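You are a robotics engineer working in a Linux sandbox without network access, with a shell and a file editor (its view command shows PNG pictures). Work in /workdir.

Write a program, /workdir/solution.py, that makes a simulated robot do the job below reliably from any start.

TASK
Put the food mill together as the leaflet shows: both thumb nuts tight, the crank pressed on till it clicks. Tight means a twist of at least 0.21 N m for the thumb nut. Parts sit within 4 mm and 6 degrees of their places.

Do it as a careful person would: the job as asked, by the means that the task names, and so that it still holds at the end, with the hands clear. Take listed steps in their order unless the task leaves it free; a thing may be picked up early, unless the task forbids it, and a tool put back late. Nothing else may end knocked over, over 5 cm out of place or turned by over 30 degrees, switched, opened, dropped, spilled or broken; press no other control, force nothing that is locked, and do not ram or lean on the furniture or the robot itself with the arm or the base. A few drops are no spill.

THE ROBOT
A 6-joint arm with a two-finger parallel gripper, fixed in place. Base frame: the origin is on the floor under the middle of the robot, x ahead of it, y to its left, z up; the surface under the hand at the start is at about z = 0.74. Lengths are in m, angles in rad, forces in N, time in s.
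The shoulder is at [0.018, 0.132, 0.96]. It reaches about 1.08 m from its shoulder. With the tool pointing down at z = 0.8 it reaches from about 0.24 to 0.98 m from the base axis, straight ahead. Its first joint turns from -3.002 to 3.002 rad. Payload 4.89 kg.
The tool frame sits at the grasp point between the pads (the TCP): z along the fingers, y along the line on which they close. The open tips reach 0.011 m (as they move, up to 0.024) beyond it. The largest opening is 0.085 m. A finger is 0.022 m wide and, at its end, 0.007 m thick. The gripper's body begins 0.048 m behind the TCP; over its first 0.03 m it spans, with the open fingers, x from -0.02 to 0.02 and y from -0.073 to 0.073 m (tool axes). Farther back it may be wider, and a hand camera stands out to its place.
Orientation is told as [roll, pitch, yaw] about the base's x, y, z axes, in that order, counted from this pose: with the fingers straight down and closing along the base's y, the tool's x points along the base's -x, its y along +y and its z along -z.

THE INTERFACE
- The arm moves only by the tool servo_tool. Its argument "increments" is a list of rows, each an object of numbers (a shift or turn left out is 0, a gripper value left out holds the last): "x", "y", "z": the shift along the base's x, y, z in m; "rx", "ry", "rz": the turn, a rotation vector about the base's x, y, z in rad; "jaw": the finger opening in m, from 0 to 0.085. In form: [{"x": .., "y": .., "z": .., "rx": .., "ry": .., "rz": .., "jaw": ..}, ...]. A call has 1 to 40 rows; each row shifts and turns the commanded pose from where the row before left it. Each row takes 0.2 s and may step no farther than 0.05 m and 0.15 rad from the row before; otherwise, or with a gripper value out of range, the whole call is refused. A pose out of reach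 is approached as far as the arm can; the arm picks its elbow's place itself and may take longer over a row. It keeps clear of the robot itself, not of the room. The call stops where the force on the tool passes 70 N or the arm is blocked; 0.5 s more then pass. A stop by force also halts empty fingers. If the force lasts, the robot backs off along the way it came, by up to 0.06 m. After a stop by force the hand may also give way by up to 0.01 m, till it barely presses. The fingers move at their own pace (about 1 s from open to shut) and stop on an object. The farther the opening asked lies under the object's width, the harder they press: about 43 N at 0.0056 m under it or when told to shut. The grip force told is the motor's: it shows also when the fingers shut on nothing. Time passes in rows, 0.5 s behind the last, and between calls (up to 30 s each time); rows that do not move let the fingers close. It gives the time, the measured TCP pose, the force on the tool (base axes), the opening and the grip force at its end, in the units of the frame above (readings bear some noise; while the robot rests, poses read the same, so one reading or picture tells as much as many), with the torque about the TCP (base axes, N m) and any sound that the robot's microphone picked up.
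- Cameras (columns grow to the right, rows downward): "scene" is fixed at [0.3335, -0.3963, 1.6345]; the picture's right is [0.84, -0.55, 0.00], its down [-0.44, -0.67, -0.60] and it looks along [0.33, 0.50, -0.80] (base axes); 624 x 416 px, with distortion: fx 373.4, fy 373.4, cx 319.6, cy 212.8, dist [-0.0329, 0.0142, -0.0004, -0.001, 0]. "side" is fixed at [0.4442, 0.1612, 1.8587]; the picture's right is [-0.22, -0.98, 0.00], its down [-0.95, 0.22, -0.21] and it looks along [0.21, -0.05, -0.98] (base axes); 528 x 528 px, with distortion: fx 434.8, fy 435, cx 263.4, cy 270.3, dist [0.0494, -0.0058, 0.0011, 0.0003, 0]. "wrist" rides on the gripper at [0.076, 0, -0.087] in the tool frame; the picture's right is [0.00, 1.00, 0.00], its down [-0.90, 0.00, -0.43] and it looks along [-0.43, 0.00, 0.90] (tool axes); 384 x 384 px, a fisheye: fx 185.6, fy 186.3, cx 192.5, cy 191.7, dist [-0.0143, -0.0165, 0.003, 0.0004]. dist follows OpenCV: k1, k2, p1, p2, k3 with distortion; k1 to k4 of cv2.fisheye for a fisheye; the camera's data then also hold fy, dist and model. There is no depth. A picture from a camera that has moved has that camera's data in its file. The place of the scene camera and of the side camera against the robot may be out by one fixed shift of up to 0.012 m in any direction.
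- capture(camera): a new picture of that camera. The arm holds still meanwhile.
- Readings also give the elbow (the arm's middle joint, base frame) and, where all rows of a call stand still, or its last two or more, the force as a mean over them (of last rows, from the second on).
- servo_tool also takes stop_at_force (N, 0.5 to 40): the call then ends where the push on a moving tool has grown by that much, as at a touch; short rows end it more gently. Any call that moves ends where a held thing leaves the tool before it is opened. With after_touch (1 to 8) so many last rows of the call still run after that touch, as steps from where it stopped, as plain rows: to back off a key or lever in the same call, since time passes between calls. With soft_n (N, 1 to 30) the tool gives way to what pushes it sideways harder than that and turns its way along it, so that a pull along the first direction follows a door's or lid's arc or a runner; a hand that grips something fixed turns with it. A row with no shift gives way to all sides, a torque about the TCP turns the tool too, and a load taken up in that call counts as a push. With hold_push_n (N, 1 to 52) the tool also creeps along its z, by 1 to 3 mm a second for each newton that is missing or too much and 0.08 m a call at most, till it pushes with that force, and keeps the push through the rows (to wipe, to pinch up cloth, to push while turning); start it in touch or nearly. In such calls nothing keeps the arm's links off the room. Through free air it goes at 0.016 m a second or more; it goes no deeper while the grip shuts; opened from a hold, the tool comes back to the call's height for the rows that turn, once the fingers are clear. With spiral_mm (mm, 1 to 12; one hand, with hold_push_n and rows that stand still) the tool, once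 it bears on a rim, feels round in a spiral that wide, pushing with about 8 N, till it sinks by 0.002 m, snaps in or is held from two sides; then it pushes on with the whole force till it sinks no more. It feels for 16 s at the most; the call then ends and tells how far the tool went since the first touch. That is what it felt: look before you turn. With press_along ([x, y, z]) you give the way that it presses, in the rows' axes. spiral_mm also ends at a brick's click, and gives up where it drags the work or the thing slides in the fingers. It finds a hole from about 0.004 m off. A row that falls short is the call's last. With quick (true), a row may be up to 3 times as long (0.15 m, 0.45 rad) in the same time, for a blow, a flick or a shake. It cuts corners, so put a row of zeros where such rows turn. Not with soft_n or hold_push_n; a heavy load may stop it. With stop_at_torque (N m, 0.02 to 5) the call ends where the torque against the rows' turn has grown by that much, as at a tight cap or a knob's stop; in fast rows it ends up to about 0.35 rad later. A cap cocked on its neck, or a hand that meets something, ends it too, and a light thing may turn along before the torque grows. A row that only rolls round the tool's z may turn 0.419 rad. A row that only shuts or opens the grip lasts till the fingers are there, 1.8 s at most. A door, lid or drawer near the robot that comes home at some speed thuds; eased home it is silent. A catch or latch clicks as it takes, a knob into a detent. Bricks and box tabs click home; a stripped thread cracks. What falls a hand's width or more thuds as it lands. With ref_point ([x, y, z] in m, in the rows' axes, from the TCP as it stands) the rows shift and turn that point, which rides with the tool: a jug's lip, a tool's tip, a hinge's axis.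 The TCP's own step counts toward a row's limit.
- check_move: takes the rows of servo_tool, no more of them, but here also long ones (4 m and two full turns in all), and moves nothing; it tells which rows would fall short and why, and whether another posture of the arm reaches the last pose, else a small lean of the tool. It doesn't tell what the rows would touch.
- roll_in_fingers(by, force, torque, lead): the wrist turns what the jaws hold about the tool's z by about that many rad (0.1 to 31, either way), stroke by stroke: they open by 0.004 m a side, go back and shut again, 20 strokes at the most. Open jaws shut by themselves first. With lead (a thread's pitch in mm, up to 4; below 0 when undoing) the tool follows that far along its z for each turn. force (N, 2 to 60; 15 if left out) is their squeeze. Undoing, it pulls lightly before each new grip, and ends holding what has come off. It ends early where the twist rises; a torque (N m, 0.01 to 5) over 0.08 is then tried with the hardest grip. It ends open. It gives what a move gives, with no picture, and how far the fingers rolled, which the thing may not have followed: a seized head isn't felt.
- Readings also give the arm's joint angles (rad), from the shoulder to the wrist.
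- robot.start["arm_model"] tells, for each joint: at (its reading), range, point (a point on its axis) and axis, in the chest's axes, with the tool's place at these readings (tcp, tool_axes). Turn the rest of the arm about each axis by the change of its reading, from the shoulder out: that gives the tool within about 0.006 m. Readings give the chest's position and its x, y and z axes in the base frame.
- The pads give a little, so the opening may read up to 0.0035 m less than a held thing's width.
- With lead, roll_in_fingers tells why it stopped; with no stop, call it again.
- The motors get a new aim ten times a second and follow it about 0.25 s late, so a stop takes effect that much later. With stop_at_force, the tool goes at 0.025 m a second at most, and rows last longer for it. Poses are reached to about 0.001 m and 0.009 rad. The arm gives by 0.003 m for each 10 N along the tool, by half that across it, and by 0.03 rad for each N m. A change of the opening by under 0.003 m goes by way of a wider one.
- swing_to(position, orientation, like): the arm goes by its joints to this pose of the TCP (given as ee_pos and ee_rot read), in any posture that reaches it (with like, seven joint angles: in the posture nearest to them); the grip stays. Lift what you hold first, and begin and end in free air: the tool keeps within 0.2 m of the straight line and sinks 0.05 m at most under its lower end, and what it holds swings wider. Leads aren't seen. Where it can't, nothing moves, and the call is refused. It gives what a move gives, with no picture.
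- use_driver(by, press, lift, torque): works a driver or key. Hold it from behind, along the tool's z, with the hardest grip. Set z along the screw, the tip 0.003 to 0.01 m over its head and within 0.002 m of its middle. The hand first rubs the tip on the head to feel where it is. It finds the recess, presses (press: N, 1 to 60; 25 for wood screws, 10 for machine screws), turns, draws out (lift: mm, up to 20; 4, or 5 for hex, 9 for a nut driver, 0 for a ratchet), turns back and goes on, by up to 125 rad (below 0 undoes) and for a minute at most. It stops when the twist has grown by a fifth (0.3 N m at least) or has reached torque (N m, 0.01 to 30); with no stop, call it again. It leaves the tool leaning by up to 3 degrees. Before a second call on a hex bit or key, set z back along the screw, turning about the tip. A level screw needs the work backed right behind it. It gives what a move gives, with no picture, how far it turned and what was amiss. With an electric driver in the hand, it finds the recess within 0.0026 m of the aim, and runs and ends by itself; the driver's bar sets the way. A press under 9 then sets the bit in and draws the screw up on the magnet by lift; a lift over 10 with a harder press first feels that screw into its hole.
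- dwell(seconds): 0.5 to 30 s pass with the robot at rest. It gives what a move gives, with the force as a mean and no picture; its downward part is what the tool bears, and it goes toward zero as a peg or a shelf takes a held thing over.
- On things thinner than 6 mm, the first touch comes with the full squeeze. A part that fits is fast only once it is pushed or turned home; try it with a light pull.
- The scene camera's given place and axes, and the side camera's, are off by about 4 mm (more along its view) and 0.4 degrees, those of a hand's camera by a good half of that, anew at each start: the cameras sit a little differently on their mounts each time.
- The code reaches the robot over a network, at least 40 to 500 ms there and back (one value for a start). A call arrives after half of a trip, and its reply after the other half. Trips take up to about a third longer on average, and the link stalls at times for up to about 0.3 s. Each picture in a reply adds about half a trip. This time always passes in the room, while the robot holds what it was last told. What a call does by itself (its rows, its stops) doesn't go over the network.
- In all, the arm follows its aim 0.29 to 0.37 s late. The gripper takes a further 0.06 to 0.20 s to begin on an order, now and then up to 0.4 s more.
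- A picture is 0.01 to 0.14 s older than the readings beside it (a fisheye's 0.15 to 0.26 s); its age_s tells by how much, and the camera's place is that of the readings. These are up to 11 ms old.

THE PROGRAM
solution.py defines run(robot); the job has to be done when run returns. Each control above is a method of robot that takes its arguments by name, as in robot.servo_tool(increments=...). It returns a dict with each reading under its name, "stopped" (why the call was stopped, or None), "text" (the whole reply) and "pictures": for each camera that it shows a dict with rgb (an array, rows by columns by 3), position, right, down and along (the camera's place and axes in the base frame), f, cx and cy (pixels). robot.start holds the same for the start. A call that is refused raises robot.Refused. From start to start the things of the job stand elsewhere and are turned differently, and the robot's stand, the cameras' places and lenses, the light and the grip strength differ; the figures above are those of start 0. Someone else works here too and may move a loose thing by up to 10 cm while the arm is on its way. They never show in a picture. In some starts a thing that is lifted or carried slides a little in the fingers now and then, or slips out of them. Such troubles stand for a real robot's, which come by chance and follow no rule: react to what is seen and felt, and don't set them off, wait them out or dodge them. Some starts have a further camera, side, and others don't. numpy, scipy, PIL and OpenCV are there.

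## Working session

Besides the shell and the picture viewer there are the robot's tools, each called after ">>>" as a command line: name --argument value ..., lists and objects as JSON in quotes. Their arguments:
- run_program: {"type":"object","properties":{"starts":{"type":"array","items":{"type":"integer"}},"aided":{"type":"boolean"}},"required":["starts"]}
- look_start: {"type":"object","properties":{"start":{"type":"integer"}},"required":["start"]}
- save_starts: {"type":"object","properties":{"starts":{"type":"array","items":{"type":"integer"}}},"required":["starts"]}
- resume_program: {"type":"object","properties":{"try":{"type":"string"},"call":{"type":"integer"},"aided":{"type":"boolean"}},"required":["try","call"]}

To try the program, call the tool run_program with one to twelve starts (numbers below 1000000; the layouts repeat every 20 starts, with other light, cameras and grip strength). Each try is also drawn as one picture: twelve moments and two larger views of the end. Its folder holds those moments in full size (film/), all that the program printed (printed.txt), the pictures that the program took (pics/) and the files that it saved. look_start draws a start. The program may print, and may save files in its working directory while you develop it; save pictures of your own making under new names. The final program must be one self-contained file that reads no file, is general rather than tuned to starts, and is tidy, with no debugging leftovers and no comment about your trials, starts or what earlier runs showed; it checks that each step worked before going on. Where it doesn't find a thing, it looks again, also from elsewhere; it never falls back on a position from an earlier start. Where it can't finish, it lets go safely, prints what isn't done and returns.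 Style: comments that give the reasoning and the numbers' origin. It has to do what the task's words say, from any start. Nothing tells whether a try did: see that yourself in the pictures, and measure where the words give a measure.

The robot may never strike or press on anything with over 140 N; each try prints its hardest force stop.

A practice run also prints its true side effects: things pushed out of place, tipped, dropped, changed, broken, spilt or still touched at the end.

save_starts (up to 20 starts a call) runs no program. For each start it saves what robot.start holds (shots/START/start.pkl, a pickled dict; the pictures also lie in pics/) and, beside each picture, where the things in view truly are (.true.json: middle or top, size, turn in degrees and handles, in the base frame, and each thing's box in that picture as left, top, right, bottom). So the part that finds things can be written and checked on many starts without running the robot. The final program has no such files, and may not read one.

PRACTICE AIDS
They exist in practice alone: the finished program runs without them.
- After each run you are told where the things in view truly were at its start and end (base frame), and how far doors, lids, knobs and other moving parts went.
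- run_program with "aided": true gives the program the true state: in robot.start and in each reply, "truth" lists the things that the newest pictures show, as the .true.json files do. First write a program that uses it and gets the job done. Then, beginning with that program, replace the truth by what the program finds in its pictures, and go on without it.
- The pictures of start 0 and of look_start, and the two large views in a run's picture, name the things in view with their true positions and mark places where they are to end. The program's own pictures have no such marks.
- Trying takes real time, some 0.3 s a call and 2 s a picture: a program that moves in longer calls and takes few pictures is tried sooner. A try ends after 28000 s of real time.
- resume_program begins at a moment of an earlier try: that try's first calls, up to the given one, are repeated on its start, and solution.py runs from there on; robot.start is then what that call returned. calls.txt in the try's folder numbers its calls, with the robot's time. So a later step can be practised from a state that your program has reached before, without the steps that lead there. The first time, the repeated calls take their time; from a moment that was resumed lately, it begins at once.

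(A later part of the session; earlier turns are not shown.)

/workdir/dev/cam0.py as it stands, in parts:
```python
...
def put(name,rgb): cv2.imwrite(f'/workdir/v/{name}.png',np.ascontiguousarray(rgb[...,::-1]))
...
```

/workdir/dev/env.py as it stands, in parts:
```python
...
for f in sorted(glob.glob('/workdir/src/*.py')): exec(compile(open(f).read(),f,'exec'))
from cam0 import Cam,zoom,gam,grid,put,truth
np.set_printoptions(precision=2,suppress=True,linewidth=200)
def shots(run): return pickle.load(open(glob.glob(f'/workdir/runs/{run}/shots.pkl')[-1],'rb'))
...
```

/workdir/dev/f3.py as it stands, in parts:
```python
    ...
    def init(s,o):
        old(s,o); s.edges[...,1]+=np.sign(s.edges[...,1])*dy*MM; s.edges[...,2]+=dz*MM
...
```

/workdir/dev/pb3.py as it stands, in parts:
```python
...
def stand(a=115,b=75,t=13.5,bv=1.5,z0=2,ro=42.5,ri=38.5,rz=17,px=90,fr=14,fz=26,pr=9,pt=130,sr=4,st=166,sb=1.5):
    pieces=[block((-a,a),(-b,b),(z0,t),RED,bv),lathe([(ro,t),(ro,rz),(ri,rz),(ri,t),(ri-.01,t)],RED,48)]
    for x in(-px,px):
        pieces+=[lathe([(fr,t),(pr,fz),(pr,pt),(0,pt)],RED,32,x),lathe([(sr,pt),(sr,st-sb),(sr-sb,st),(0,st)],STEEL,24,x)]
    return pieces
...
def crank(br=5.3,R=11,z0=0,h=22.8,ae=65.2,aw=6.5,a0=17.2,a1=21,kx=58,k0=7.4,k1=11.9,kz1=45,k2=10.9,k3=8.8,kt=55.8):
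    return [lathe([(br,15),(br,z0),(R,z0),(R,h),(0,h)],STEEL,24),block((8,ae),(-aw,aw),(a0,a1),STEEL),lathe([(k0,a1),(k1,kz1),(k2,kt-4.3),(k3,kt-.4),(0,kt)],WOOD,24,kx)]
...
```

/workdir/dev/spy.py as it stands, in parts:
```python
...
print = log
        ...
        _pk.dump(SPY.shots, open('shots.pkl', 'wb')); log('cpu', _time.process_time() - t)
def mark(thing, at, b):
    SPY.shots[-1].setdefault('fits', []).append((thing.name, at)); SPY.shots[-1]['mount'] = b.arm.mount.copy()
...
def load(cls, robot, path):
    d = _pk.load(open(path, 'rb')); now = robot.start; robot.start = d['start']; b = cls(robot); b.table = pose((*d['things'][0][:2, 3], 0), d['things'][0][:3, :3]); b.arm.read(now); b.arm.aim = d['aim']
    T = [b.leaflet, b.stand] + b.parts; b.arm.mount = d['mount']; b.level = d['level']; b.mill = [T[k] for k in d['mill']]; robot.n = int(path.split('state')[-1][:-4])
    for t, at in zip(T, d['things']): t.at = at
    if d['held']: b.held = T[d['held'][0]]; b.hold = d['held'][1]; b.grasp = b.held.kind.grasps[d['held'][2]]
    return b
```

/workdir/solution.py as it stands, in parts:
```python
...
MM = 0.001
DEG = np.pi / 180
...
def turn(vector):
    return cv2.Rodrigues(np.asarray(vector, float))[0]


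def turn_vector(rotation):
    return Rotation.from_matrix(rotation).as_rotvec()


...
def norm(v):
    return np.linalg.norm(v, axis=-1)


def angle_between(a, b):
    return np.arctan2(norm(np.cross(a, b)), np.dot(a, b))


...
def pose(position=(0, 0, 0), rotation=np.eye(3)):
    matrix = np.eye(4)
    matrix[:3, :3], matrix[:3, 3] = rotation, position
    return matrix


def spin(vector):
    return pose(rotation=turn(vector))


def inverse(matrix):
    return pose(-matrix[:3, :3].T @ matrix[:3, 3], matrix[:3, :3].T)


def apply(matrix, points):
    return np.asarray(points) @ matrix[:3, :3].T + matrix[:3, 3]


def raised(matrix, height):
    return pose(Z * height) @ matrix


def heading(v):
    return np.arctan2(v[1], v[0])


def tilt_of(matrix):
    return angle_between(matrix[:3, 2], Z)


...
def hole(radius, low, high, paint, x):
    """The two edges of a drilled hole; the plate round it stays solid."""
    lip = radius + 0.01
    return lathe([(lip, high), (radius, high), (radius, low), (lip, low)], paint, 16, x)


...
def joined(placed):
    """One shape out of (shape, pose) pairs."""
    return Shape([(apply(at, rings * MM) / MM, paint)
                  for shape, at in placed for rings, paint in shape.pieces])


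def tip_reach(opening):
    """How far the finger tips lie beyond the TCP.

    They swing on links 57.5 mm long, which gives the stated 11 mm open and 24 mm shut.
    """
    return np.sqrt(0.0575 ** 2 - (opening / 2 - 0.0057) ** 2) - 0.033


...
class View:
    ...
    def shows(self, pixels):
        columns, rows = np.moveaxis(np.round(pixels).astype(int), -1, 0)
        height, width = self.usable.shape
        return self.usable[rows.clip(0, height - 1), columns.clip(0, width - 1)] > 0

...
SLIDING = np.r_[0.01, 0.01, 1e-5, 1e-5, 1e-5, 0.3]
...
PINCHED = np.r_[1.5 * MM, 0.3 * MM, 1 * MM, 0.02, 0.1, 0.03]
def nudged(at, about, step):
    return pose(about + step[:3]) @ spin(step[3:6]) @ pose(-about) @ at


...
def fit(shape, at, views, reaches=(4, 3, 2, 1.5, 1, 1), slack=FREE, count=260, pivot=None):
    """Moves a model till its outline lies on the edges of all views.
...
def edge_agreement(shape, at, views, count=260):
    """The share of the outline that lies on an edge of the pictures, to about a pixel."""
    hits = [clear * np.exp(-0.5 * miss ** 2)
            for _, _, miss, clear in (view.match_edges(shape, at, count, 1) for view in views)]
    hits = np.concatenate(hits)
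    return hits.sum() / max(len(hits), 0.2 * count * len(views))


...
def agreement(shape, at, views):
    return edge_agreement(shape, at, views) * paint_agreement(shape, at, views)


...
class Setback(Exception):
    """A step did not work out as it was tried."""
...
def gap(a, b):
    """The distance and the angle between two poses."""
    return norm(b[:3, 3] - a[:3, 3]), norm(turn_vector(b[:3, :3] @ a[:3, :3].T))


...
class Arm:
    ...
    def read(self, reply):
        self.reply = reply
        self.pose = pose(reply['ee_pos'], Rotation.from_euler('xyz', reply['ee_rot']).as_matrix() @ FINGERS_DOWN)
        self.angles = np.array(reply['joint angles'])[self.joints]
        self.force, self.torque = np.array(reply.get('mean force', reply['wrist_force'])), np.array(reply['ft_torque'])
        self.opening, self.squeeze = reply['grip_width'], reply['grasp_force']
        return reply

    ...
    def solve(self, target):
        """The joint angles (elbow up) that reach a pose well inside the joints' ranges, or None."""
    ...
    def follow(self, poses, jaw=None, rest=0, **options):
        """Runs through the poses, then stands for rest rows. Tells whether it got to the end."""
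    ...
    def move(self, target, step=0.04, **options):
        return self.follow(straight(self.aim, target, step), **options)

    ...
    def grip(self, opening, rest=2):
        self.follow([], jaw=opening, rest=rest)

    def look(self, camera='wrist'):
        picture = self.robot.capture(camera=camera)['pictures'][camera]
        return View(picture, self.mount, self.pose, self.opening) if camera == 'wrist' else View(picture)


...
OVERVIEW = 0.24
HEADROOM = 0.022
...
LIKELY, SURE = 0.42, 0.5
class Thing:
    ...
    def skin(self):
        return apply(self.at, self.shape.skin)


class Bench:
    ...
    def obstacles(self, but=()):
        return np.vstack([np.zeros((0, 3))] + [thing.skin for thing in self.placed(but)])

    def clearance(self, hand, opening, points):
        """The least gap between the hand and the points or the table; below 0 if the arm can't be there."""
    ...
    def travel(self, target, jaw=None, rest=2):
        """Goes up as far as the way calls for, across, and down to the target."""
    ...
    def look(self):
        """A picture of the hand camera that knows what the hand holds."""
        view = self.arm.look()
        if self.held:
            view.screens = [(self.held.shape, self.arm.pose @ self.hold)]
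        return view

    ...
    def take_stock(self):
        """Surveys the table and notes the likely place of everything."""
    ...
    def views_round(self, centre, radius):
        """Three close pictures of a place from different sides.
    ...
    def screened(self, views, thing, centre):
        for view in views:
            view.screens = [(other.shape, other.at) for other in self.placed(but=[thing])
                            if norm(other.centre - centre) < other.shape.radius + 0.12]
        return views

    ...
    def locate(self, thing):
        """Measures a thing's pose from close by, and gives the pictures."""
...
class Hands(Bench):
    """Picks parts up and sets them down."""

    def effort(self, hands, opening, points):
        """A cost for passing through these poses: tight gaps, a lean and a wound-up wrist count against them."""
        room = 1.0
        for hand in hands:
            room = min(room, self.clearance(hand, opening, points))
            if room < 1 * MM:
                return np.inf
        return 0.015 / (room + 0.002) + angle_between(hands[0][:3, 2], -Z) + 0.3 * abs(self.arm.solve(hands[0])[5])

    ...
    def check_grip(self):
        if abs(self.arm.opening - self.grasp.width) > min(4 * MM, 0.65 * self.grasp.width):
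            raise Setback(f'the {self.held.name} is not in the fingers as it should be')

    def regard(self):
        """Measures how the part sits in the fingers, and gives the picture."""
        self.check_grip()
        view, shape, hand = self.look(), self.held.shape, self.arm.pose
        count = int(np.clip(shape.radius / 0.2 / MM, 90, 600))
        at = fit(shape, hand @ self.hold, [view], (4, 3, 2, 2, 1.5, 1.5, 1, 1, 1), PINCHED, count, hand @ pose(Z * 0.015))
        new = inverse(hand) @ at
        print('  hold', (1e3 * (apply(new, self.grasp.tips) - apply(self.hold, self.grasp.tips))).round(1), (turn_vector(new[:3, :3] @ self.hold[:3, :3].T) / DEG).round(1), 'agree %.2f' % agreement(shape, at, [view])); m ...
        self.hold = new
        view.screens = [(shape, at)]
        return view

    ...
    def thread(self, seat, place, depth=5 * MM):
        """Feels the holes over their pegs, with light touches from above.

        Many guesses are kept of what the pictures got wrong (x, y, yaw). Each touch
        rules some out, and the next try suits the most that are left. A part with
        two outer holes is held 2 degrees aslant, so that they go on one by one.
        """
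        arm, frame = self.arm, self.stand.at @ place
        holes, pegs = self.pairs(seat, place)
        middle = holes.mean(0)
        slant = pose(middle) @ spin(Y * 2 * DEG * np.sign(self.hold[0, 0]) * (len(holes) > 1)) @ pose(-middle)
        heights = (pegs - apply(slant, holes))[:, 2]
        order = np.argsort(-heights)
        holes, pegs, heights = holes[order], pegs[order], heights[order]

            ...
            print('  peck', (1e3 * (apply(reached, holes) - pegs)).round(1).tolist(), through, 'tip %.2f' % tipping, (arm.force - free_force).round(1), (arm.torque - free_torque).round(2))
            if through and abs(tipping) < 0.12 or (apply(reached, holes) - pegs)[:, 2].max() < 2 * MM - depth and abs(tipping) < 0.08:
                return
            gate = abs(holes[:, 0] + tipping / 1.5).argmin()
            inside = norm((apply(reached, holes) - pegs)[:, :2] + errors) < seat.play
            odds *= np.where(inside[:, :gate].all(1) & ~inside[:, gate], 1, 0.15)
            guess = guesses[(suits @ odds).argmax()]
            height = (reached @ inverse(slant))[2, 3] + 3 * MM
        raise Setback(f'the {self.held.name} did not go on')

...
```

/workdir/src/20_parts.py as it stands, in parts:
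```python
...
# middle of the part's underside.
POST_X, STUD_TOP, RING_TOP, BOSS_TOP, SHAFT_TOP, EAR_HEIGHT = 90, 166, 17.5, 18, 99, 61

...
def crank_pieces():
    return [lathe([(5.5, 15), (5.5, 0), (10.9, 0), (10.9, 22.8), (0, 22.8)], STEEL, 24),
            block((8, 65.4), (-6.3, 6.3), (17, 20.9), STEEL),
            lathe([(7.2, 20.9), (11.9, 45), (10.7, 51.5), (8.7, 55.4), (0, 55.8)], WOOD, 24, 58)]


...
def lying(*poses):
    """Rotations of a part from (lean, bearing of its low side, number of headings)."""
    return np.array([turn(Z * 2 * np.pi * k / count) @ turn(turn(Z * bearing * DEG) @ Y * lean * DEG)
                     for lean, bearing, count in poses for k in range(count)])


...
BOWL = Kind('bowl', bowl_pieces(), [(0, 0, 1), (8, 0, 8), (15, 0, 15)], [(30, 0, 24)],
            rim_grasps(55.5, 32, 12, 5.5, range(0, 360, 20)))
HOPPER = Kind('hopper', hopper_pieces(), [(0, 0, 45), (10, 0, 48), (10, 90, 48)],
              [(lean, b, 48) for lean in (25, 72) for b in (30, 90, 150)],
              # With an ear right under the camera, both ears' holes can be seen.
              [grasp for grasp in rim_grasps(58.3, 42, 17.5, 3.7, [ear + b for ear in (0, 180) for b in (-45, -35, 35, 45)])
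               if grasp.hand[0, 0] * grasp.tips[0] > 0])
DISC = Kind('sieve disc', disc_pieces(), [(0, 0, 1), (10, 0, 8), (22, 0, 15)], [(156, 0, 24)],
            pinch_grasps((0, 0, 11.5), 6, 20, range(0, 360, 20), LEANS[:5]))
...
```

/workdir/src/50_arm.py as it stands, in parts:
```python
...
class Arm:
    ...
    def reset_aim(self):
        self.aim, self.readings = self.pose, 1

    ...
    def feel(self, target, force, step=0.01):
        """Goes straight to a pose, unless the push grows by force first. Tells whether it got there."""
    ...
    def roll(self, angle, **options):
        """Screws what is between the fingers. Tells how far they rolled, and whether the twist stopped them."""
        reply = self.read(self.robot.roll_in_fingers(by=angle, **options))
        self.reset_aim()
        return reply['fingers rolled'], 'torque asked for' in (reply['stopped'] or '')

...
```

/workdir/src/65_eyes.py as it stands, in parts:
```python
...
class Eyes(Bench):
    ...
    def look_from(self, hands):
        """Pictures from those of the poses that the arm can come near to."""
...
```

```bash
cd /workdir; cat > src/70_hands.py <<'E'


# ---------------------------------------------------------------- handling

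# The last stretch to a part, which is gone slowly and ends at a touch.
HOVER = 0.055
STEEPEST = 65 * DEG


class Hands(Eyes):
    """Picks parts up and sets them down."""

    def __init__(self, robot):
        super().__init__(robot)
        self.grasp = self.picked_at = None
        self.free_spots = []

    def effort(self, hands, opening, points):
        """A cost for passing through these poses: tight gaps, a lean and a wound-up wrist count against them."""
        room, lean = 1.0, angle_between(hands[0][:3, 2], -Z)
        for hand in hands:
            room = min(room, self.clearance(hand, opening, points)) if lean < STEEPEST else 0
            if room < 1 * MM:
                return np.inf
        return 0.015 / (room + 0.002) + lean + 0.3 * abs(self.arm.solve(hands[0])[5])

    def grasps_for(self, part):
        """The (cost, grasp) pairs that can be reached where the part lies, the best first."""
        points, options = self.obstacles(), []
        misses = [miss @ spin(Z * flip) for miss in part.misses for flip in (0, np.pi)]
        for grasp in part.kind.grasps:
            hand = part.at @ grasp.hand
            cost = self.effort([hand @ pose(Z * -back) for back in (0, 0.03, HOVER)], grasp.opening, points)
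            # What stopped the fingers once, a board's edge or a dish's rim, would stop a like grasp too.
            cost += sum(2 * np.exp(-norm(np.divide(gap(hand, miss), (0.04, 0.7))) ** 2) for miss in misses)
            options.append((cost + grasp.cost, grasp))
        return sorted((option for option in options if option[0] < np.inf), key=lambda option: option[0])

    def best_place(self, part, places, hold, opening, limit=np.inf):
        """The least cost under the limit, and its place (else None), for setting down a part held thus."""
        points, best = self.obstacles(but=part), (limit, None)
        for place in places:
            hand = place @ inverse(hold)
            if angle_between(hand[:3, 2], -Z) < best[0]:
                way = [hand, hand @ pose(Z * -HOVER), raised(hand, 0.04), raised(hand, 0.08)]
                best = min(best, (self.effort(way, opening, points), place), key=lambda option: option[0])
        return best

    def best_grasp(self, part, places):
        """The grasp that best suits both where the part lies and one of the places, or None."""
        least, best = np.inf, None
        for cost, grasp in self.grasps_for(part):
            more, place = self.best_place(part, places, inverse(grasp.hand), grasp.opening, least - cost)
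            if place is not None:
                least, best = cost + more, grasp
        note('  grasp', least, best and part.kind.grasps.index(best), best and round(angle_between((part.at @ best.hand)[:3, 2], -Z) / DEG))
        return best

    def spare_places(self, part, lean):
        """Poses for a small part where a larger one stood level, and where nothing lies now."""
        shape, points, places = part.shape, self.obstacles(but=part), []
        for spot in self.free_spots:
            if shape.radius < 0.07 and norm((points - spot)[:, :2]).min() > shape.radius + 0.02:
                for rotation in lying((lean, 0, 12)):
                    middle = rotation @ shape.centre * (1, 1, 0)
                    places.append(pose(spot - middle - Z * (shape.corners @ rotation[2]).min(), rotation))
        return places

    def recheck(self, part, views):
        """Adds a picture from where the hand is, which must still show the part in its place."""
        views += self.screened([self.look()], part, part.centre)
        at = fit(part.shape, part.at, views, (2, 1.5, 1, 1))
        note('  hover', at[:3, 3], round(tilt_of(at) / DEG, 1), round(agreement(part.shape, at, views[-1:]), 2), mark(part, at, self))
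        if agreement(part.shape, at, views[-1:]) < PRESENT:
            raise Setback(f'the {part.name} is no longer where it was')
        part.at = at

    def pick(self, part, grasp, views):
        arm, self.grasp = self.arm, grasp
        self.travel(part.at @ grasp.hand @ pose(Z * -HOVER), jaw=grasp.opening)
        part.misses.append(part.at @ grasp.hand)
        self.recheck(part, views)
        hand = part.at @ grasp.hand
        if not arm.feel(hand, 4, 0.03):
            arm.move(arm.aim @ pose(Z * -1.2 * MM), rest=REST)
        self.recheck(part, views)
        # A shallow grip is put up with only when others have failed.
        if gap(arm.aim, hand)[0] > min(1 + 2 * len(part.misses), 8) * MM:
            raise Setback(f'the fingers met something at the {part.name}')
        arm.grip(0)
        self.held, self.hold, self.picked_at = part, inverse(arm.pose) @ part.at, arm.aim
        self.hold[1, 3] -= apply(self.hold, grasp.tips)[1]
        self.check_grip()
        arm.feel(raised(arm.aim, 0.035), 12)
        if gap(arm.aim, self.picked_at)[0] < 0.01:
            self.let_go()
            raise Setback(f'the {part.name} does not lift')
        self.regard()
        part.misses.clear()
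        if part.kind in (BOWL, HOPPER, DISC) and tilt_of(part.at) < 3 * DEG:
            self.free_spots.append(part.at[:3, 3])

    def gripping(self):
        """Whether the opening suits the held part; the pads give by up to 3.5 mm."""
        return abs(self.arm.opening - self.grasp.width) < min(4 * MM, 0.65 * self.grasp.width)

    def check_grip(self):
        if not self.gripping():
            raise Setback(f'the {self.held.name} is not in the fingers as it should be')

    def regard(self):
        """Measures how the part sits in the fingers, and gives the picture."""
        self.check_grip()
        view, shape, hand = self.look(), self.held.shape, self.arm.pose
        count, pivot = int(np.clip(5 * shape.radius / MM, 90, 600)), hand @ pose(Z * 0.015)
        before = hand @ self.hold

        def merit(at):
            # One picture leaves some freedom; the part is taken to have moved no more than it shows.
            shift, angle = gap(pivot, at @ inverse(before) @ pivot)
            return edge_agreement(shape, at, [view], count) - min(0.15, 15 * shift + 0.6 * angle)

        def fitted(at):
            return fit(shape, at, [view], (4, 3, 2, 2, 1.5, 1, 1), PINCHED, count, pivot)

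        best = max(before, fitted(before), key=merit)
        wide = merit(best) < SURE
        if merit(best) < SURE:
            slides = itertools.product((-6, 0, 6), (-3, 2, 7), (-24, -16, -9, -4, 0, 4, 9, 16, 24))
            starts = [pivot @ pose((x * MM, 0, z * MM), turn(Y * angle * DEG)) @ inverse(pivot) @ before
                      for x, z, angle in slides]
            best = max(best, fitted(max(map(fitted, starts), key=merit)), key=merit)
        note('  hold', (1e3 * apply(inverse(pivot) @ best @ inverse(before), pivot[:3, 3])).round(1), (hand[:3, :3].T @ turn_vector(best[:3, :3] @ before[:3, :3].T) / DEG).round(1), 'edge %.2f -> %.2f' % (merit(before), edge_agreement(shape, best, [view], count)), 'WIDE' * int(wide), mark(self.held, best, self))
        self.hold = inverse(hand) @ best
        view.load = [(shape, best)]
        return view

    def let_go(self):
        arm, part = self.arm, self.held
        part.at, self.held = arm.pose @ self.hold, None
        arm.grip(self.grasp.opening)
        arm.feel(arm.aim @ pose(Z * -0.045), 8, 0.03)

    def put_aside(self, lean=None):
        """Stands the held part on a free spot, or else puts it back where it was taken from."""
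        part, hand = self.held, self.picked_at
        places = self.spare_places(part, part.kind.rest if lean is None else lean)
        _, place = self.best_place(part, places, self.hold, self.grasp.opening)
        if place is not None:
            hand = place @ inverse(self.hold)
        self.travel(raised(hand, 0.035))
        self.check_grip()
        self.arm.feel(raised(hand, -0.015), 3, 2 * MM)
        self.let_go()

    def back_off(self):
        """After a setback: notes where a lost part should lie, and draws the hand clear."""
        arm, part = self.arm, self.held
        arm.follow([], rest=2 * REST)
        if part and not self.gripping():
            part.at, self.held = arm.pose @ self.hold, None
            part.at = raised(part.at, self.level - part.skin[:, 2].min())
            arm.grip(max(self.grasp.opening, arm.opening + 0.01))
        arm.feel(raised(arm.aim, HOVER) if self.held else arm.aim @ pose(Z * -HOVER), 12, 0.03)
E
cat > src/80_job.py <<'E'


# -------------------------------------------------------------- assembling

# The studs are M8. The twist asked for is well over the task's 0.21 N m, as the wrist also feels the pads rub.
PITCH, TWIST = 1.25, 0.3


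class Seat:
    """Where a part belongs on the stand, and how it gets there (all given in mm).

    gates are the (hole, thing, peg) triples that must meet on the way: a hole is a
    point of the part, a peg one of the other thing, and play the room between them.
    A part that is fastened stops proud of its place till then. One that is not
    guided could lie off the middle.
    """

    def __init__(self, middle, gates=(), play=1.0, yaws=range(0, 360, 20), guided=True, fasten=None, proud=0):
        self.middle, self.play, self.proud = np.multiply(middle, MM), play * MM, proud * MM
        self.places = [pose(self.middle, turn(Z * yaw * DEG)) for yaw in yaws]
        self.gates = [(np.multiply(hole, MM), thing, np.multiply(peg, MM)) for hole, thing, peg in gates]
        self.guided, self.fasten = guided, fasten


class Job(Hands):
    """Puts the parts on the stand."""

    def seats(self):
        """The seats in the leaflet's order. The heights are those of the parts stacked on the stand's plate."""
        _, _, disc, rotor = self.parts[:4]
        origin, posts, lengthwise = (0, 0, 0), (-POST_X, POST_X), (0, 180)
        shaft = [(origin, rotor, (0, 0, SHAFT_TOP))]

        def studs(height):
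            return [((x, 0, height), self.mill, (x, 0, STUD_TOP)) for x in posts]

        return [Seat((0, 0, 14), guided=False),
                Seat((0, 0, 70), studs(EAR_HEIGHT), yaws=lengthwise),
                Seat((0, 0, 74.5), guided=False),
                Seat((0, 0, 79), [(origin, disc, (0, 0, BOSS_TOP))], 0.8, guided=False),
                Seat((0, 0, 135), shaft + studs(0), yaws=lengthwise),
                *(Seat((x, 0, 145), [(origin, self.mill, (x, 0, STUD_TOP))], 0.7, fasten=self.tighten, proud=7.5)
                  for x in posts),
                Seat((0, 0, 164.5), shaft, 0.8, lengthwise, fasten=self.press, proud=4)]

    def places(self, seat):
        return [self.mill.at @ place for place in seat.places]

    def on_seat(self, part, seat, proud):
        """Whether a part sits in its place, or up to proud over it, with some of the task's 4 mm and 6 degrees to spare."""
        off = apply(inverse(self.mill.at), part.at[:3, 3]) - seat.middle
        # The lean of a part as small as a nut can't be told so closely; its stud keeps it upright.
        upright = tilt_of(part.at) < max(4.5 * DEG, 3 * MM / part.shape.radius)
        return upright and norm(off[:2]) < (3.8 if seat.guided else 2.8) * MM and -3 * MM < off[2] < proud + 3 * MM

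    def fetch(self, part, seat, views):
        """Picks a part up so that it can be put on. If no grasp suits both, it is stood up first, at need by stages."""
        for _ in range(3):
            grasp = self.best_grasp(part, self.places(seat))
            if grasp:
                return self.pick(part, grasp, views)
            for lean in (part.kind.rest, 90):
                grasp = self.best_grasp(part, self.spare_places(part, lean))
                if grasp:
                    break
            else:
                break
            self.pick(part, grasp, views)
            self.put_aside(lean)
            views = self.locate(part)
        raise Setback(f'the {part.name} cannot be gripped as it lies')

    def sight_mill(self, views):
        """Corrects the place of the mill; looks for it if it has been moved."""
        mill = self.mill
        at = fit(mill.shape, mill.at, self.screened(views, mill, mill.centre), (3, 2, 1.5, 1, 1), SLIDING, 900)
        note('  mill', (1e3 * (at[:3, 3] - mill.at[:3, 3])).round(1), round(heading((at @ inverse(mill.at))[:3, 0]) / DEG, 2), 'edge %.2f' % edge_agreement(mill.shape, at, views, 900), mark(mill, at, self))
        if edge_agreement(mill.shape, at, views, 900) < PRESENT:
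            self.locate(mill)
            raise Setback('the stand was not where it had been')
        mill.at = at

    def pairs(self, seat, place):
        """The holes, and the pegs that meet them, in the frame of the part at its place."""
        holes = np.array([hole for hole, _, _ in seat.gates])
        pegs = np.array([apply(inverse(place) @ self.mill.at @ thing.seated, peg) for _, thing, peg in seat.gates])
        return holes[abs(holes[:, 0] - pegs[:, :1]).argmin(1)], pegs

    def bring(self, seat):
        """Carries the part over the mill, and down to 9 mm over the first thing it will meet. Gives its place."""
        part, mill = self.held, self.mill
        _, place = self.best_place(part, self.places(seat), self.hold, self.grasp.opening)
        if place is None:
            self.put_aside()
            raise Setback(f'the {part.name} had to be gripped anew')
        low = 9 * MM
        if seat.gates:
            holes, pegs = self.pairs(seat, place)
            low += (pegs - holes)[:, 2].max()
        high = max(low + 0.02, mill.skin[:, 2].max() + HEADROOM - place[2, 3])
        on_mill = inverse(mill.at) @ place
        self.travel(raised(place, high) @ inverse(self.hold))
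        self.sight_mill([self.regard()])
        if not self.arm.feel(raised(mill.at @ on_mill, low) @ inverse(self.hold), 4, 0.03):
            raise Setback(f'the {part.name} met something over its place')
        self.sight_mill([self.regard()])
        return mill.at @ on_mill

    def thread(self, seat, place):
        """Feels the holes over their pegs, with light touches from above.

        Many guesses are kept of what the pictures got wrong (x, y, yaw). Each touch
        rules some out, and the next try suits the most that are left. A part with
        two outer holes is held 2 degrees aslant, so that they go on one by one.
        """
        arm = self.arm
        holes, pegs = self.pairs(seat, place)
        middle, long = holes.mean(0), len(holes) > 1
        slant = pose(middle) @ spin(Y * 2 * DEG * np.sign(self.hold[0, 0]) * long) @ pose(-middle)
        heights = (pegs - apply(slant, holes))[:, 2]
        order = np.argsort(-heights)
        holes, pegs, heights = holes[order], pegs[order], heights[order]
        # The robot's own spiral pushes with 8 N, which would lever a part out of true unless it is held at the hole.
        spiral = norm(holes - self.grasp.tips).max() < 0.02

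        guesses = np.random.default_rng(0).standard_t(4, (2000, 3)) * (0.7 * MM, 0.7 * MM, 0.4 * DEG * long)
        guesses[0] = 0
        errors = guesses[:, None, :2] + guesses[:, None, 2:] * np.cross(Z, holes)[:, :2]
        suits = np.float32(norm(errors[:400, None] - errors).max(-1) < seat.play)
        odds, guess, gate = np.ones(len(guesses)), guesses[0], 0
        for _ in range(4 if spiral else 25):
            shift = (pegs[gate] - holes[gate])[:2] - guess[:2]
            hand = place @ pose((*shift, 0), turn(-Z * guess[2])) @ slant @ inverse(self.hold)
            arm.move(raised(hand, heights[gate] + 3 * MM), 0.01, rest=REST)
            if not arm.feel(raised(hand, heights[-1] - 6 * MM), 2, MM) and spiral:
                arm.follow([], rest=3, hold_push_n=5, spiral_mm=4, press_along=[0, 0, -1])
                arm.reset_aim()
            self.regard()
            misses = apply(inverse(place) @ arm.pose @ self.hold, holes) - pegs
            note('  peck', (1e3 * misses).round(1).tolist(), (1e3 * guess).round(1))
            if misses[:, 2].max() < -3.5 * MM:
                arm.move(arm.aim @ self.hold @ inverse(slant) @ inverse(self.hold), MM)
                return
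            gate = abs(misses[:, 2]).argmin()
            inside = norm(misses[:, :2] + errors) < seat.play
            odds *= np.where(inside[:, gate], 0.15, 1)
            if long and gate == len(holes) - 1:
                odds *= np.where(inside[:, gate - 1], 1, 0.3)
            guess = guesses[(suits @ odds).argmax()]
        raise Setback(f'the {self.held.name} did not go on')

    def lower(self, seat, place):
        """Lowers the part till it bears in its place."""
        arm = self.arm

        def off():
            return (arm.pose @ self.hold - place)[:3, 3]

        for force in range(3, 10):
            arm.feel(raised(arm.aim, -off()[2] - 4 * MM), force, 1.5 * MM)
            self.regard()
            note('  down', (1e3 * off()).round(1), round(tilt_of(arm.pose @ self.hold) / DEG, 1), arm.force, arm.torque)
            if off()[2] < seat.proud + 3 * MM:
                break
            # It binds on a peg: the hand gives way about as far as the arm and the pads are bent.
            arm.move(nudged(arm.aim, arm.aim[:3, 3], np.r_[0.25 * MM * arm.force[:2], MM, 0, 0, 0.03 * arm.torque[2]]))
        else:
            raise Setback(f'the {self.held.name} does not go down')
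        for _ in range(4):
            if seat.guided or norm(off()[:2]) < 0.8 * MM:
                break
            arm.feel(pose((place - arm.aim @ self.hold)[:3, 3] * (1, 1, 0) + Z * 0.3 * MM) @ arm.aim, 3)
            note('  centre', (1e3 * off()).round(1))

    def inspect(self, part, seat, proud):
        """Checks by sight, with the hand away, that the part sits in its place."""
        views = self.views_round(part.centre, part.shape.radius)
        self.sight_mill(views)
        at = fit(part.shape, part.at, self.screened(views, part, part.centre))
        note('PLACED', part.name, (1e3 * apply(inverse(self.mill.at), at[:3, 3])).round(1), round(tilt_of(at) / DEG, 1), 'edge %.2f' % edge_agreement(part.shape, at, views), mark(part, at, self))
        if edge_agreement(part.shape, at, views) < LIKELY:
            raise Setback(f'the {part.name} is not where it was put')
        part.at = at
        if not self.on_seat(part, seat, proud):
            raise Setback(f'the {part.name} does not sit right')

    def reach_over(self, point, opening):
        """Brings the upright fingers over a point, with room to roll. Gives the pose with their tips at it."""
        points = self.obstacles()
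        hands = [self.arm.upright(point + Z * tip_reach(opening), yaw * DEG) for yaw in range(-90, 91, 30)]
        hand = min(hands, key=lambda hand: self.effort(
            [raised(hand, 0.02) @ spin(Z * roll) for roll in (0, -1, 1)], opening, points))
        self.travel(raised(hand, 0.03), jaw=opening)
        return hand

    def tighten(self, nut, seat):
        """Screws the nut down, two turns at a time, till a fresh grip can't turn it with the full twist either."""
        # The tips start 5.5 mm over the bar, and follow the thread down by 2.5 mm.
        hand = self.reach_over(apply(self.mill.at, seat.middle + Z * 5.5 * MM), 0.04)
        for _ in range(8):
            if not self.arm.feel(hand, 5, 0.03):
                raise Setback(f'the fingers met something at the {nut.name}')
            rolled, tight = self.arm.roll(4 * np.pi, force=15, torque=TWIST, lead=PITCH)
            if tight and rolled < 0.3:
                self.arm.move(raised(self.arm.aim, 0.04))
                return
        raise Setback(f'the {nut.name} does not get tight')

    def press(self, crank, _seat):
        """Presses on the crank's hub with the shut finger tips, harder each time, till its click is heard."""
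        hand = self.reach_over(apply(crank.at, Z * HUB_TOP * MM), 0)
        for force in (15, 25, 40):
            self.arm.feel(raised(hand, -0.04), force, 2 * MM)
            self.arm.move(raised(hand, 0.02))
            if 'snap' in self.arm.sounds or 'click' in self.arm.sounds:
                return
        raise Setback('the crank does not click')

    def put_on(self, part, seat):
        """Takes one part from wherever it is to its place, and makes it a piece of the mill."""
        if not self.held:
            views = self.locate(part)
            if not self.on_seat(part, seat, seat.proud):
                self.fetch(part, seat, views)
        if self.held:
            place = self.bring(seat)
            if seat.gates:
                self.thread(seat, place)
            self.lower(seat, place)
            self.let_go()
            self.inspect(part, seat, seat.proud)
        if seat.fasten:
            seat.fasten(part, seat)
            part.at = raised(part.at, apply(self.mill.at, seat.middle)[2] - part.at[2, 3])
            self.inspect(part, seat, 0)
        part.seated, part.at = inverse(self.mill.at) @ part.at, None
        self.mill.shape = joined([(self.mill.shape, pose()), (part.shape, part.seated)])

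    def persist(self, step, attempts):
        """Tries a step, which is told the number of the attempt, till it works."""
        for attempt in range(attempts):
            try:
                return step(attempt)
            except (Setback, self.arm.robot.Refused) as setback:
                print(f'Setback: {setback}.')
                self.back_off()
        raise Setback(f'{attempts} attempts have failed')

    def assemble(self):
        self.persist(lambda attempt: self.take_stock(0.03 * attempt), 3)
        for part, seat in zip(self.parts, self.seats()):
            def step(attempt):
                if self.held and attempt % 3 == 2:
                    self.put_aside()
                self.put_on(part, seat)

            self.arm.sounds = ''
            note('PART', part.name, dump(self))
            self.persist(step, 12)
            print(f'The {part.name} is on.')

    def withdraw(self):
        """Sets down whatever is in the fingers, and takes the hand up and away from the work."""
        try:
            if self.held:
                self.put_aside()
            if self.table is not None:
                self.look_from([self.arm.upright(apply(self.table, (-0.45, 0, self.level + OVERVIEW + 0.05)))])
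        except Setback as setback:
            print(f'The hand could not be taken away: {setback}.')
            if self.held:
                self.arm.feel(raised(self.arm.aim, -CEILING), 3)
                self.let_go()


def run(robot):
    job = Job(robot)
    try:
        job.assemble()
        print('The food mill is together: both thumb nuts are tight and the crank has clicked on.')
    except Setback as setback:
        left = ', '.join(part.name for part in job.parts if part.seated is None)
        print(f'Given up, as {setback}. Not done: {left}.')
    job.withdraw()
E
python3 - <<'E'
p='/workdir/src/20_parts.py'; s=open(p).read()
s=s.replace("POST_X, STUD_TOP, RING_TOP, BOSS_TOP, SHAFT_TOP, EAR_HEIGHT = 90, 166, 17.5, 18, 99, 61","POST_X, STUD_TOP, RING_TOP, BOSS_TOP, SHAFT_TOP, EAR_HEIGHT, HUB_TOP = 90, 166, 17.5, 18, 99, 61, 22.8")
s=s.replace("(10.9, 22.8), (0, 22.8)]","(10.9, HUB_TOP), (0, HUB_TOP)]")
open(p,'w').write(s)
p='/workdir/dev/spy.py'; s=open(p).read()
s=s[:s.index("def mark(")]+'''note = log
def mark(thing, at, b):
    L = [(thing.name, at)] + ([(p.name, at @ p.seated) for p in b.parts if p.seated is not None] if thing is b.mill else [])
    SPY.shots[-1].setdefault('fits', []).extend(L); SPY.shots[-1]['mount'] = b.arm.mount.copy(); return ''
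def dump(b):
    T = [b.leaflet, b.mill] + b.parts
    _pk.dump(dict(mount=b.arm.mount, level=b.level, table=b.table, things=[(t.at, t.seated) for t in T], aim=b.arm.aim, start=SPY.start, spots=b.free_spots), open(f'state{SPY.n}.pkl', 'wb')); return f'STATE {SPY.n}'
def resume(path):
    """makes the program go on from a dumped state"""
    d = _pk.load(open(path, 'rb')); init = Job.__init__; put = Job.put_on
    def make(b, robot):
        now = robot.start; robot.start = d['start']; init(b, robot); b.arm.read(now); b.arm.aim = d['aim']; b.arm.readings = 8
        b.arm.mount = d['mount']; b.level = d['level']; b.table = d['table']; b.free_spots = d['spots']; robot.n = int(path.split('state')[-1][:-4])
        for t, (at, seated) in zip([b.leaflet, b.mill] + b.parts, d['things']):
            t.at, t.seated = at, seated
            if seated is not None and t is not b.mill: b.mill.shape = joined([(b.mill.shape, pose()), (t.shape, seated)])
    Job.__init__ = make; Job.take_stock = lambda *a: None; Job.put_on = lambda b, p, s: p.seated is None and put(b, p, s)
'''
open(p,'w').write(s)
E
cat > dev/build.sh <<'E'
#!/bin/bash
# build.sh [extra python line]
cd /workdir; (cat src/*.py dev/spy.py; echo "$1") > solution.py; python3 -m py_compile solution.py && echo built
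E
chmod +x dev/build.sh; dev/build.sh; sed -i 's/^from cam0 import/note=print; mark=lambda *a:""\nfrom cam0 import/' dev/env.py
```

```text
built
```

```bash
cd /workdir/dev; cat gt.py t1.py; python3 -c "
import pickle; g=pickle.load(open('gt.pkl','rb')); print(type(g), list(g)[:3] if isinstance(g,dict) else len(g)); print(g[3] if 3 in g else '')" | head -40
```

```text
from env import *
SH={n:Shape(globals()[n+'_pieces']()) for n in NAMES.values()}
GT={}; C={}
for k in range(20):
    S=survey(k); V=[toview(s) for s in S if s['cam']=='wrist']; GT[k]=[]
    for t in S[0]['truth']:
        if t['name'] not in NAMES: continue
        n=NAMES[t['name']]; sh=SH[n]; c=np.array(t['centre'])
        W=sorted([v for v in V if v.shows(v.project(c))],key=lambda v:norm(v.eye-c))[:4]; best=[]
        for d in ([0] if t['tilt']==0 else np.arange(0,360,30)):
          for dy in ([0] if t['tilt']<40 else range(-60,61,30)):
            R=turn(Z*(t['yaw']+dy)*DEG)@turn(t['tilt']*DEG*np.array([np.cos(d*DEG),np.sin(d*DEG),0]))
            at=fit(sh,pose(c,R)@pose(-sh.centre),W,(2,1.5,1),slack=np.r_[[.003]*3,[.03]*3]); best.append((edge_agreement(sh,at,W),at))
        s,at=max(best,key=lambda b:b[0]); GT[k].append((n,at,s,t))
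        for v in W:
            p,pa=sh.surface(apply(inverse(at),v.eye),80); uv=v.project(apply(at,p)); ok=v.shows(uv)
            col=sample(v.rgb,uv[None])[0].astype(float)+4
            f=np.c_[np.log(col[:,0]/col[:,1]),np.log(col[:,2]/col[:,1]),np.log(col.max(1)/v.level)]
            for q in set(pa): C.setdefault((n,int(q)),{}).setdefault(k,[]).append(f[ok&(pa==q)])
    bar=[g[1] for g in GT[k] if g[0]=='bar'][0]
    for n,q in dict(mat=(-.15,-.40),board=(0.0,-.05),table=(-.3,0.03),dish=(0.1,.095)).items():
        c=apply(bar,[*q,-.02])+np.random.randn(30,3)*[.008,.008,0]
        for v in sorted([v for v in V if v.shows(v.project(c[0]))],key=lambda v:norm(v.eye-c[0]))[:4]:
            col=sample(v.rgb,v.project(c)[None])[0].astype(float)+4
            C.setdefault((n,9),{}).setdefault(k,[]).append(np.c_[np.log(col[:,0]/col[:,1]),np.log(col[:,2]/col[:,1]),np.log(col.max(1)/v.level)])
pickle.dump(GT,open('gt.pkl','wb'))
for n in SH: print(n,np.sort([g[2] for k in GT for g in GT[k] if g[0]==n])[[0,1,2,10,-1]])
for key,d in C.items():
    a=np.vstack([np.vstack(l) for l in d.values()]); m=np.array([np.median(np.vstack(l),0) for l in d.values()])
    print(key,*[np.percentile(a[:,i],[5,25,50,75,95]) for i in range(3)],m.std(0))
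put('a',grid([survey(k)[i]['rgb'] for k,i in ((0,10),(3,5),(10,10),(13,10),(17,11))],5))
from env import *
GT=pickle.load(open('gt.pkl','rb'))
names=sys.argv[1].split(','); ks=eval(sys.argv[2]) if len(sys.argv)>2 else range(20)
R={n:[] for n in names}; T={n:0 for n in names}
for k in ks:
    S=survey(k); V=[toview(s) for s in S if s['cam']=='wrist']
    h=heading(V[2].eye-(.06,0,0)); tiles=lattice(1.2,TILE,(0.746,)); q=(tiles-(.06,0,0))@turn(Z*h); r=norm(q[:,:2])
    tiles=tiles[(r>0.3)&(r<1.0)&(abs(np.arctan2(q[:,1],q[:,0]))<62*DEG)]
    for n in names:
        K=globals()[n.upper()]; t0=time.time(); F=search(K.shape,K.usual,tiles,V,slack=LEVEL if n in('stand','leaflet') else FREE); T[n]+=time.time()-t0
        if n=='leaflet': print(k,[(round(s,2),at[:3,3].round(3).tolist(),round(heading(at[:3,0])/DEG)) for s,at in F[:1]]); continue
        G=[g for g in GT[k] if g[0]==n]; c=lambda at:apply(at,K.shape.centre)
        wrong=max([s for s,at in F if all(norm(c(at)-c(g[1]))>0.03 for g in G)]+[0])
        for g in G:
            s,at=max([(s,at) for s,at in F if norm(c(at)-c(g[1]))<0.03]+[(0,np.eye(4))],key=lambda f:f[0])
            e=norm(c(at)-c(g[1]))*1e3; a=angle_between(at[:3,2],g[1][:3,2])/DEG
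            R[n].append((s,wrong))
            if e>5 or a>12 or s<wrong+.1: print(n,k,'s %.2f wrong %.2f err %.0f ang %.0f'%(s,wrong,e,a),'tilt',g[3]['tilt'])
for n in names:
    if R[n]: a=np.array(R[n]); print(n,'time %.1f'%(T[n]/len(ks)),'true',np.sort(a[:,0])[:4],'wrong',np.sort(a[:,1])[-4:])
<class 'dict'> [0, 1, 2]
[('stand', array([[-1.96158734e-01, -9.80571712e-01, -9.31620471e-04,
         6.83214449e-01],
       [ 9.80567842e-01, -1.96154965e-01, -3.15222374e-03,
         1.51242282e-01],
       [ 2.90823945e-03, -1.53185329e-03,  9.99994598e-01,
         7.41639600e-01],
       [ 0.00000000e+00,  0.00000000e+00,  0.00000000e+00,
         1.00000000e+00]]), np.float64(0.7766498969800244), {'name': 'mill stand', 'centre': [0.684, 0.152, 0.823], 'size': [0.23, 0.15, 0.166], 'yaw': 101.0, 'tilt': 0, 'foot_top_z': [0.74, 0.906]}), ('bowl', array([[-0.80728511, -0.56425495, -0.17293671,  0.41815372],
       [ 0.57190127, -0.82029466,  0.00675358,  0.33020559],
       [-0.1456698 , -0.09345066,  0.98490978,  0.74593386],
       [ 0.        ,  0.        ,  0.        ,  1.        ]]), np.float64(0.796006261537792), {'name': 'pulp bowl', 'centre': [0.414, 0.332, 0.771], 'size': [0.124, 0.124, 0.053], 'yaw': 145.0, 'tilt': 9, 'foot_top_z': [0.732, 0.81]}), ('hopper', array([[-0.94657312, -0.32246229, -0.00417115,  0.75293455],
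       [ 0.3224274 , -0.94656571,  0.00734388,  0.49561417],
       [-0.00631639,  0.00560663,  0.99996433,  0.75149625],
       [ 0.        ,  0.        ,  0.        ,  1.        ]]), np.float64(0.7495534902296533), {'name': 'mill hopper', 'centre': [0.755, 0.497, 0.782], 'size': [0.21, 0.135, 0.065], 'yaw': 161.0, 'tilt': 0, 'foot_top_z': [0.75, 0.815]}), ('disc', array([[-0.90503819,  0.42501793,  0.01629821,  0.50209703],
       [-0.42510551, -0.90514118, -0.0021777 ,  0.11527481],
       [ 0.01382662, -0.00889936,  0.9998648 ,  0.74093273],
       [ 0.        ,  0.        ,  0.        ,  1.        ]]), np.float64(0.8767779051571828), {'name': 'sieve disc', 'centre': [0.503, 0.116, 0.749], 'size': [0.089, 0.089, 0.018], 'yaw': -155.0, 'tilt': 0, 'foot_top_z': [0.74, 0.758]}), ('rotor', array([[-0.99994201,  0.00837714, -0.00676807,  0.64249596],
       [-0.00839589, -0.99996098,  0.00274619, -0.0843816 ],
       [-0.0067448 ,  0.00280286,  0.99997333,  0.75522837],
       [ 0.        ,  0.        ,  0.        ,  1.        ]]), np.float64(0.7885476930016516), {'name': 'mill rotor', 'centre': [0.644, -0.084, 0.804], 'size': [0.082, 0.081, 0.099], 'yaw': 180.0, 'tilt': 0, 'foot_top_z': [0.755, 0.854]}), ('bar', array([[-0.00235845,  0.99923716, -0.0389811 ,  0.74778369],
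       [-0.99998598, -0.00254141, -0.00464476, -0.15943543],
       [-0.00474028,  0.03896959,  0.99922915,  0.76393053],
       [ 0.        ,  0.        ,  0.        ,  1.        ]]), np.float64(0.8336528304971771), {'name': 'bridge bar', 'centre': [0.749, -0.16, 0.769], 'size': [0.21, 0.028, 0.01], 'yaw': -90.0, 'tilt': 0, 'foot_top_z': [0.764, 0.774]}), ('nut', array([[-0.50585069,  0.85856389, -0.08356509,  0.6765961 ],
       [-0.054098  ,  0.06510831,  0.99641072, -0.00200102],
       [ 0.86092304,  0.50855575,  0.01351151,  0.75271937],
       [ 0.        ,  0.        ,  0.        ,  1.        ]]), np.float64(0.7242897202969133), {'name': 'thumb nut', 'centre': [0.677, 0.007, 0.753], 'size': [0.028, 0.028, 0.017], 'yaw': -175.0, 'tilt': 90, 'foot_top_z': [0.735, 0.771]}), ('nut', array([[ 0.913149  , -0.40754228, -0.00825853,  0.6773838 ],
       [ 0.40760146,  0.91312877,  0.00754267, -0.26650189],
       [ 0.00446714, -0.01025377,  0.99993745,  0.75033983],
       [ 0.        ,  0.        ,  0.        ,  1.        ]]), np.float64(0.8544030091865955), {'name': 'thumb nut', 'centre': [0.678, -0.267, 0.758], 'size': [0.028, 0.028, 0.017], 'yaw': 24.0, 'tilt': 0, 'foot_top_z': [0.75, 0.767]}), ('crank', array([[-0.95912032,  0.05120042, -0.27832845,  0.61809421],
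       [-0.05146086, -0.99865466, -0.00637514, -0.00624308],
       [-0.27828042,  0.0082085 ,  0.9604648 ,  0.74367908],
       [ 0.        ,  0.        ,  0.        ,  1.        ]]), np.float64(0.789715618502551), {'name': 'mill crank', 'centre': [0.584, -0.008, 0.762], 'size': [0.081, 0.024, 0.056], 'yaw': -177.0, 'tilt': 16, 'foot_top_z': [0.724, 0.8]})]
```

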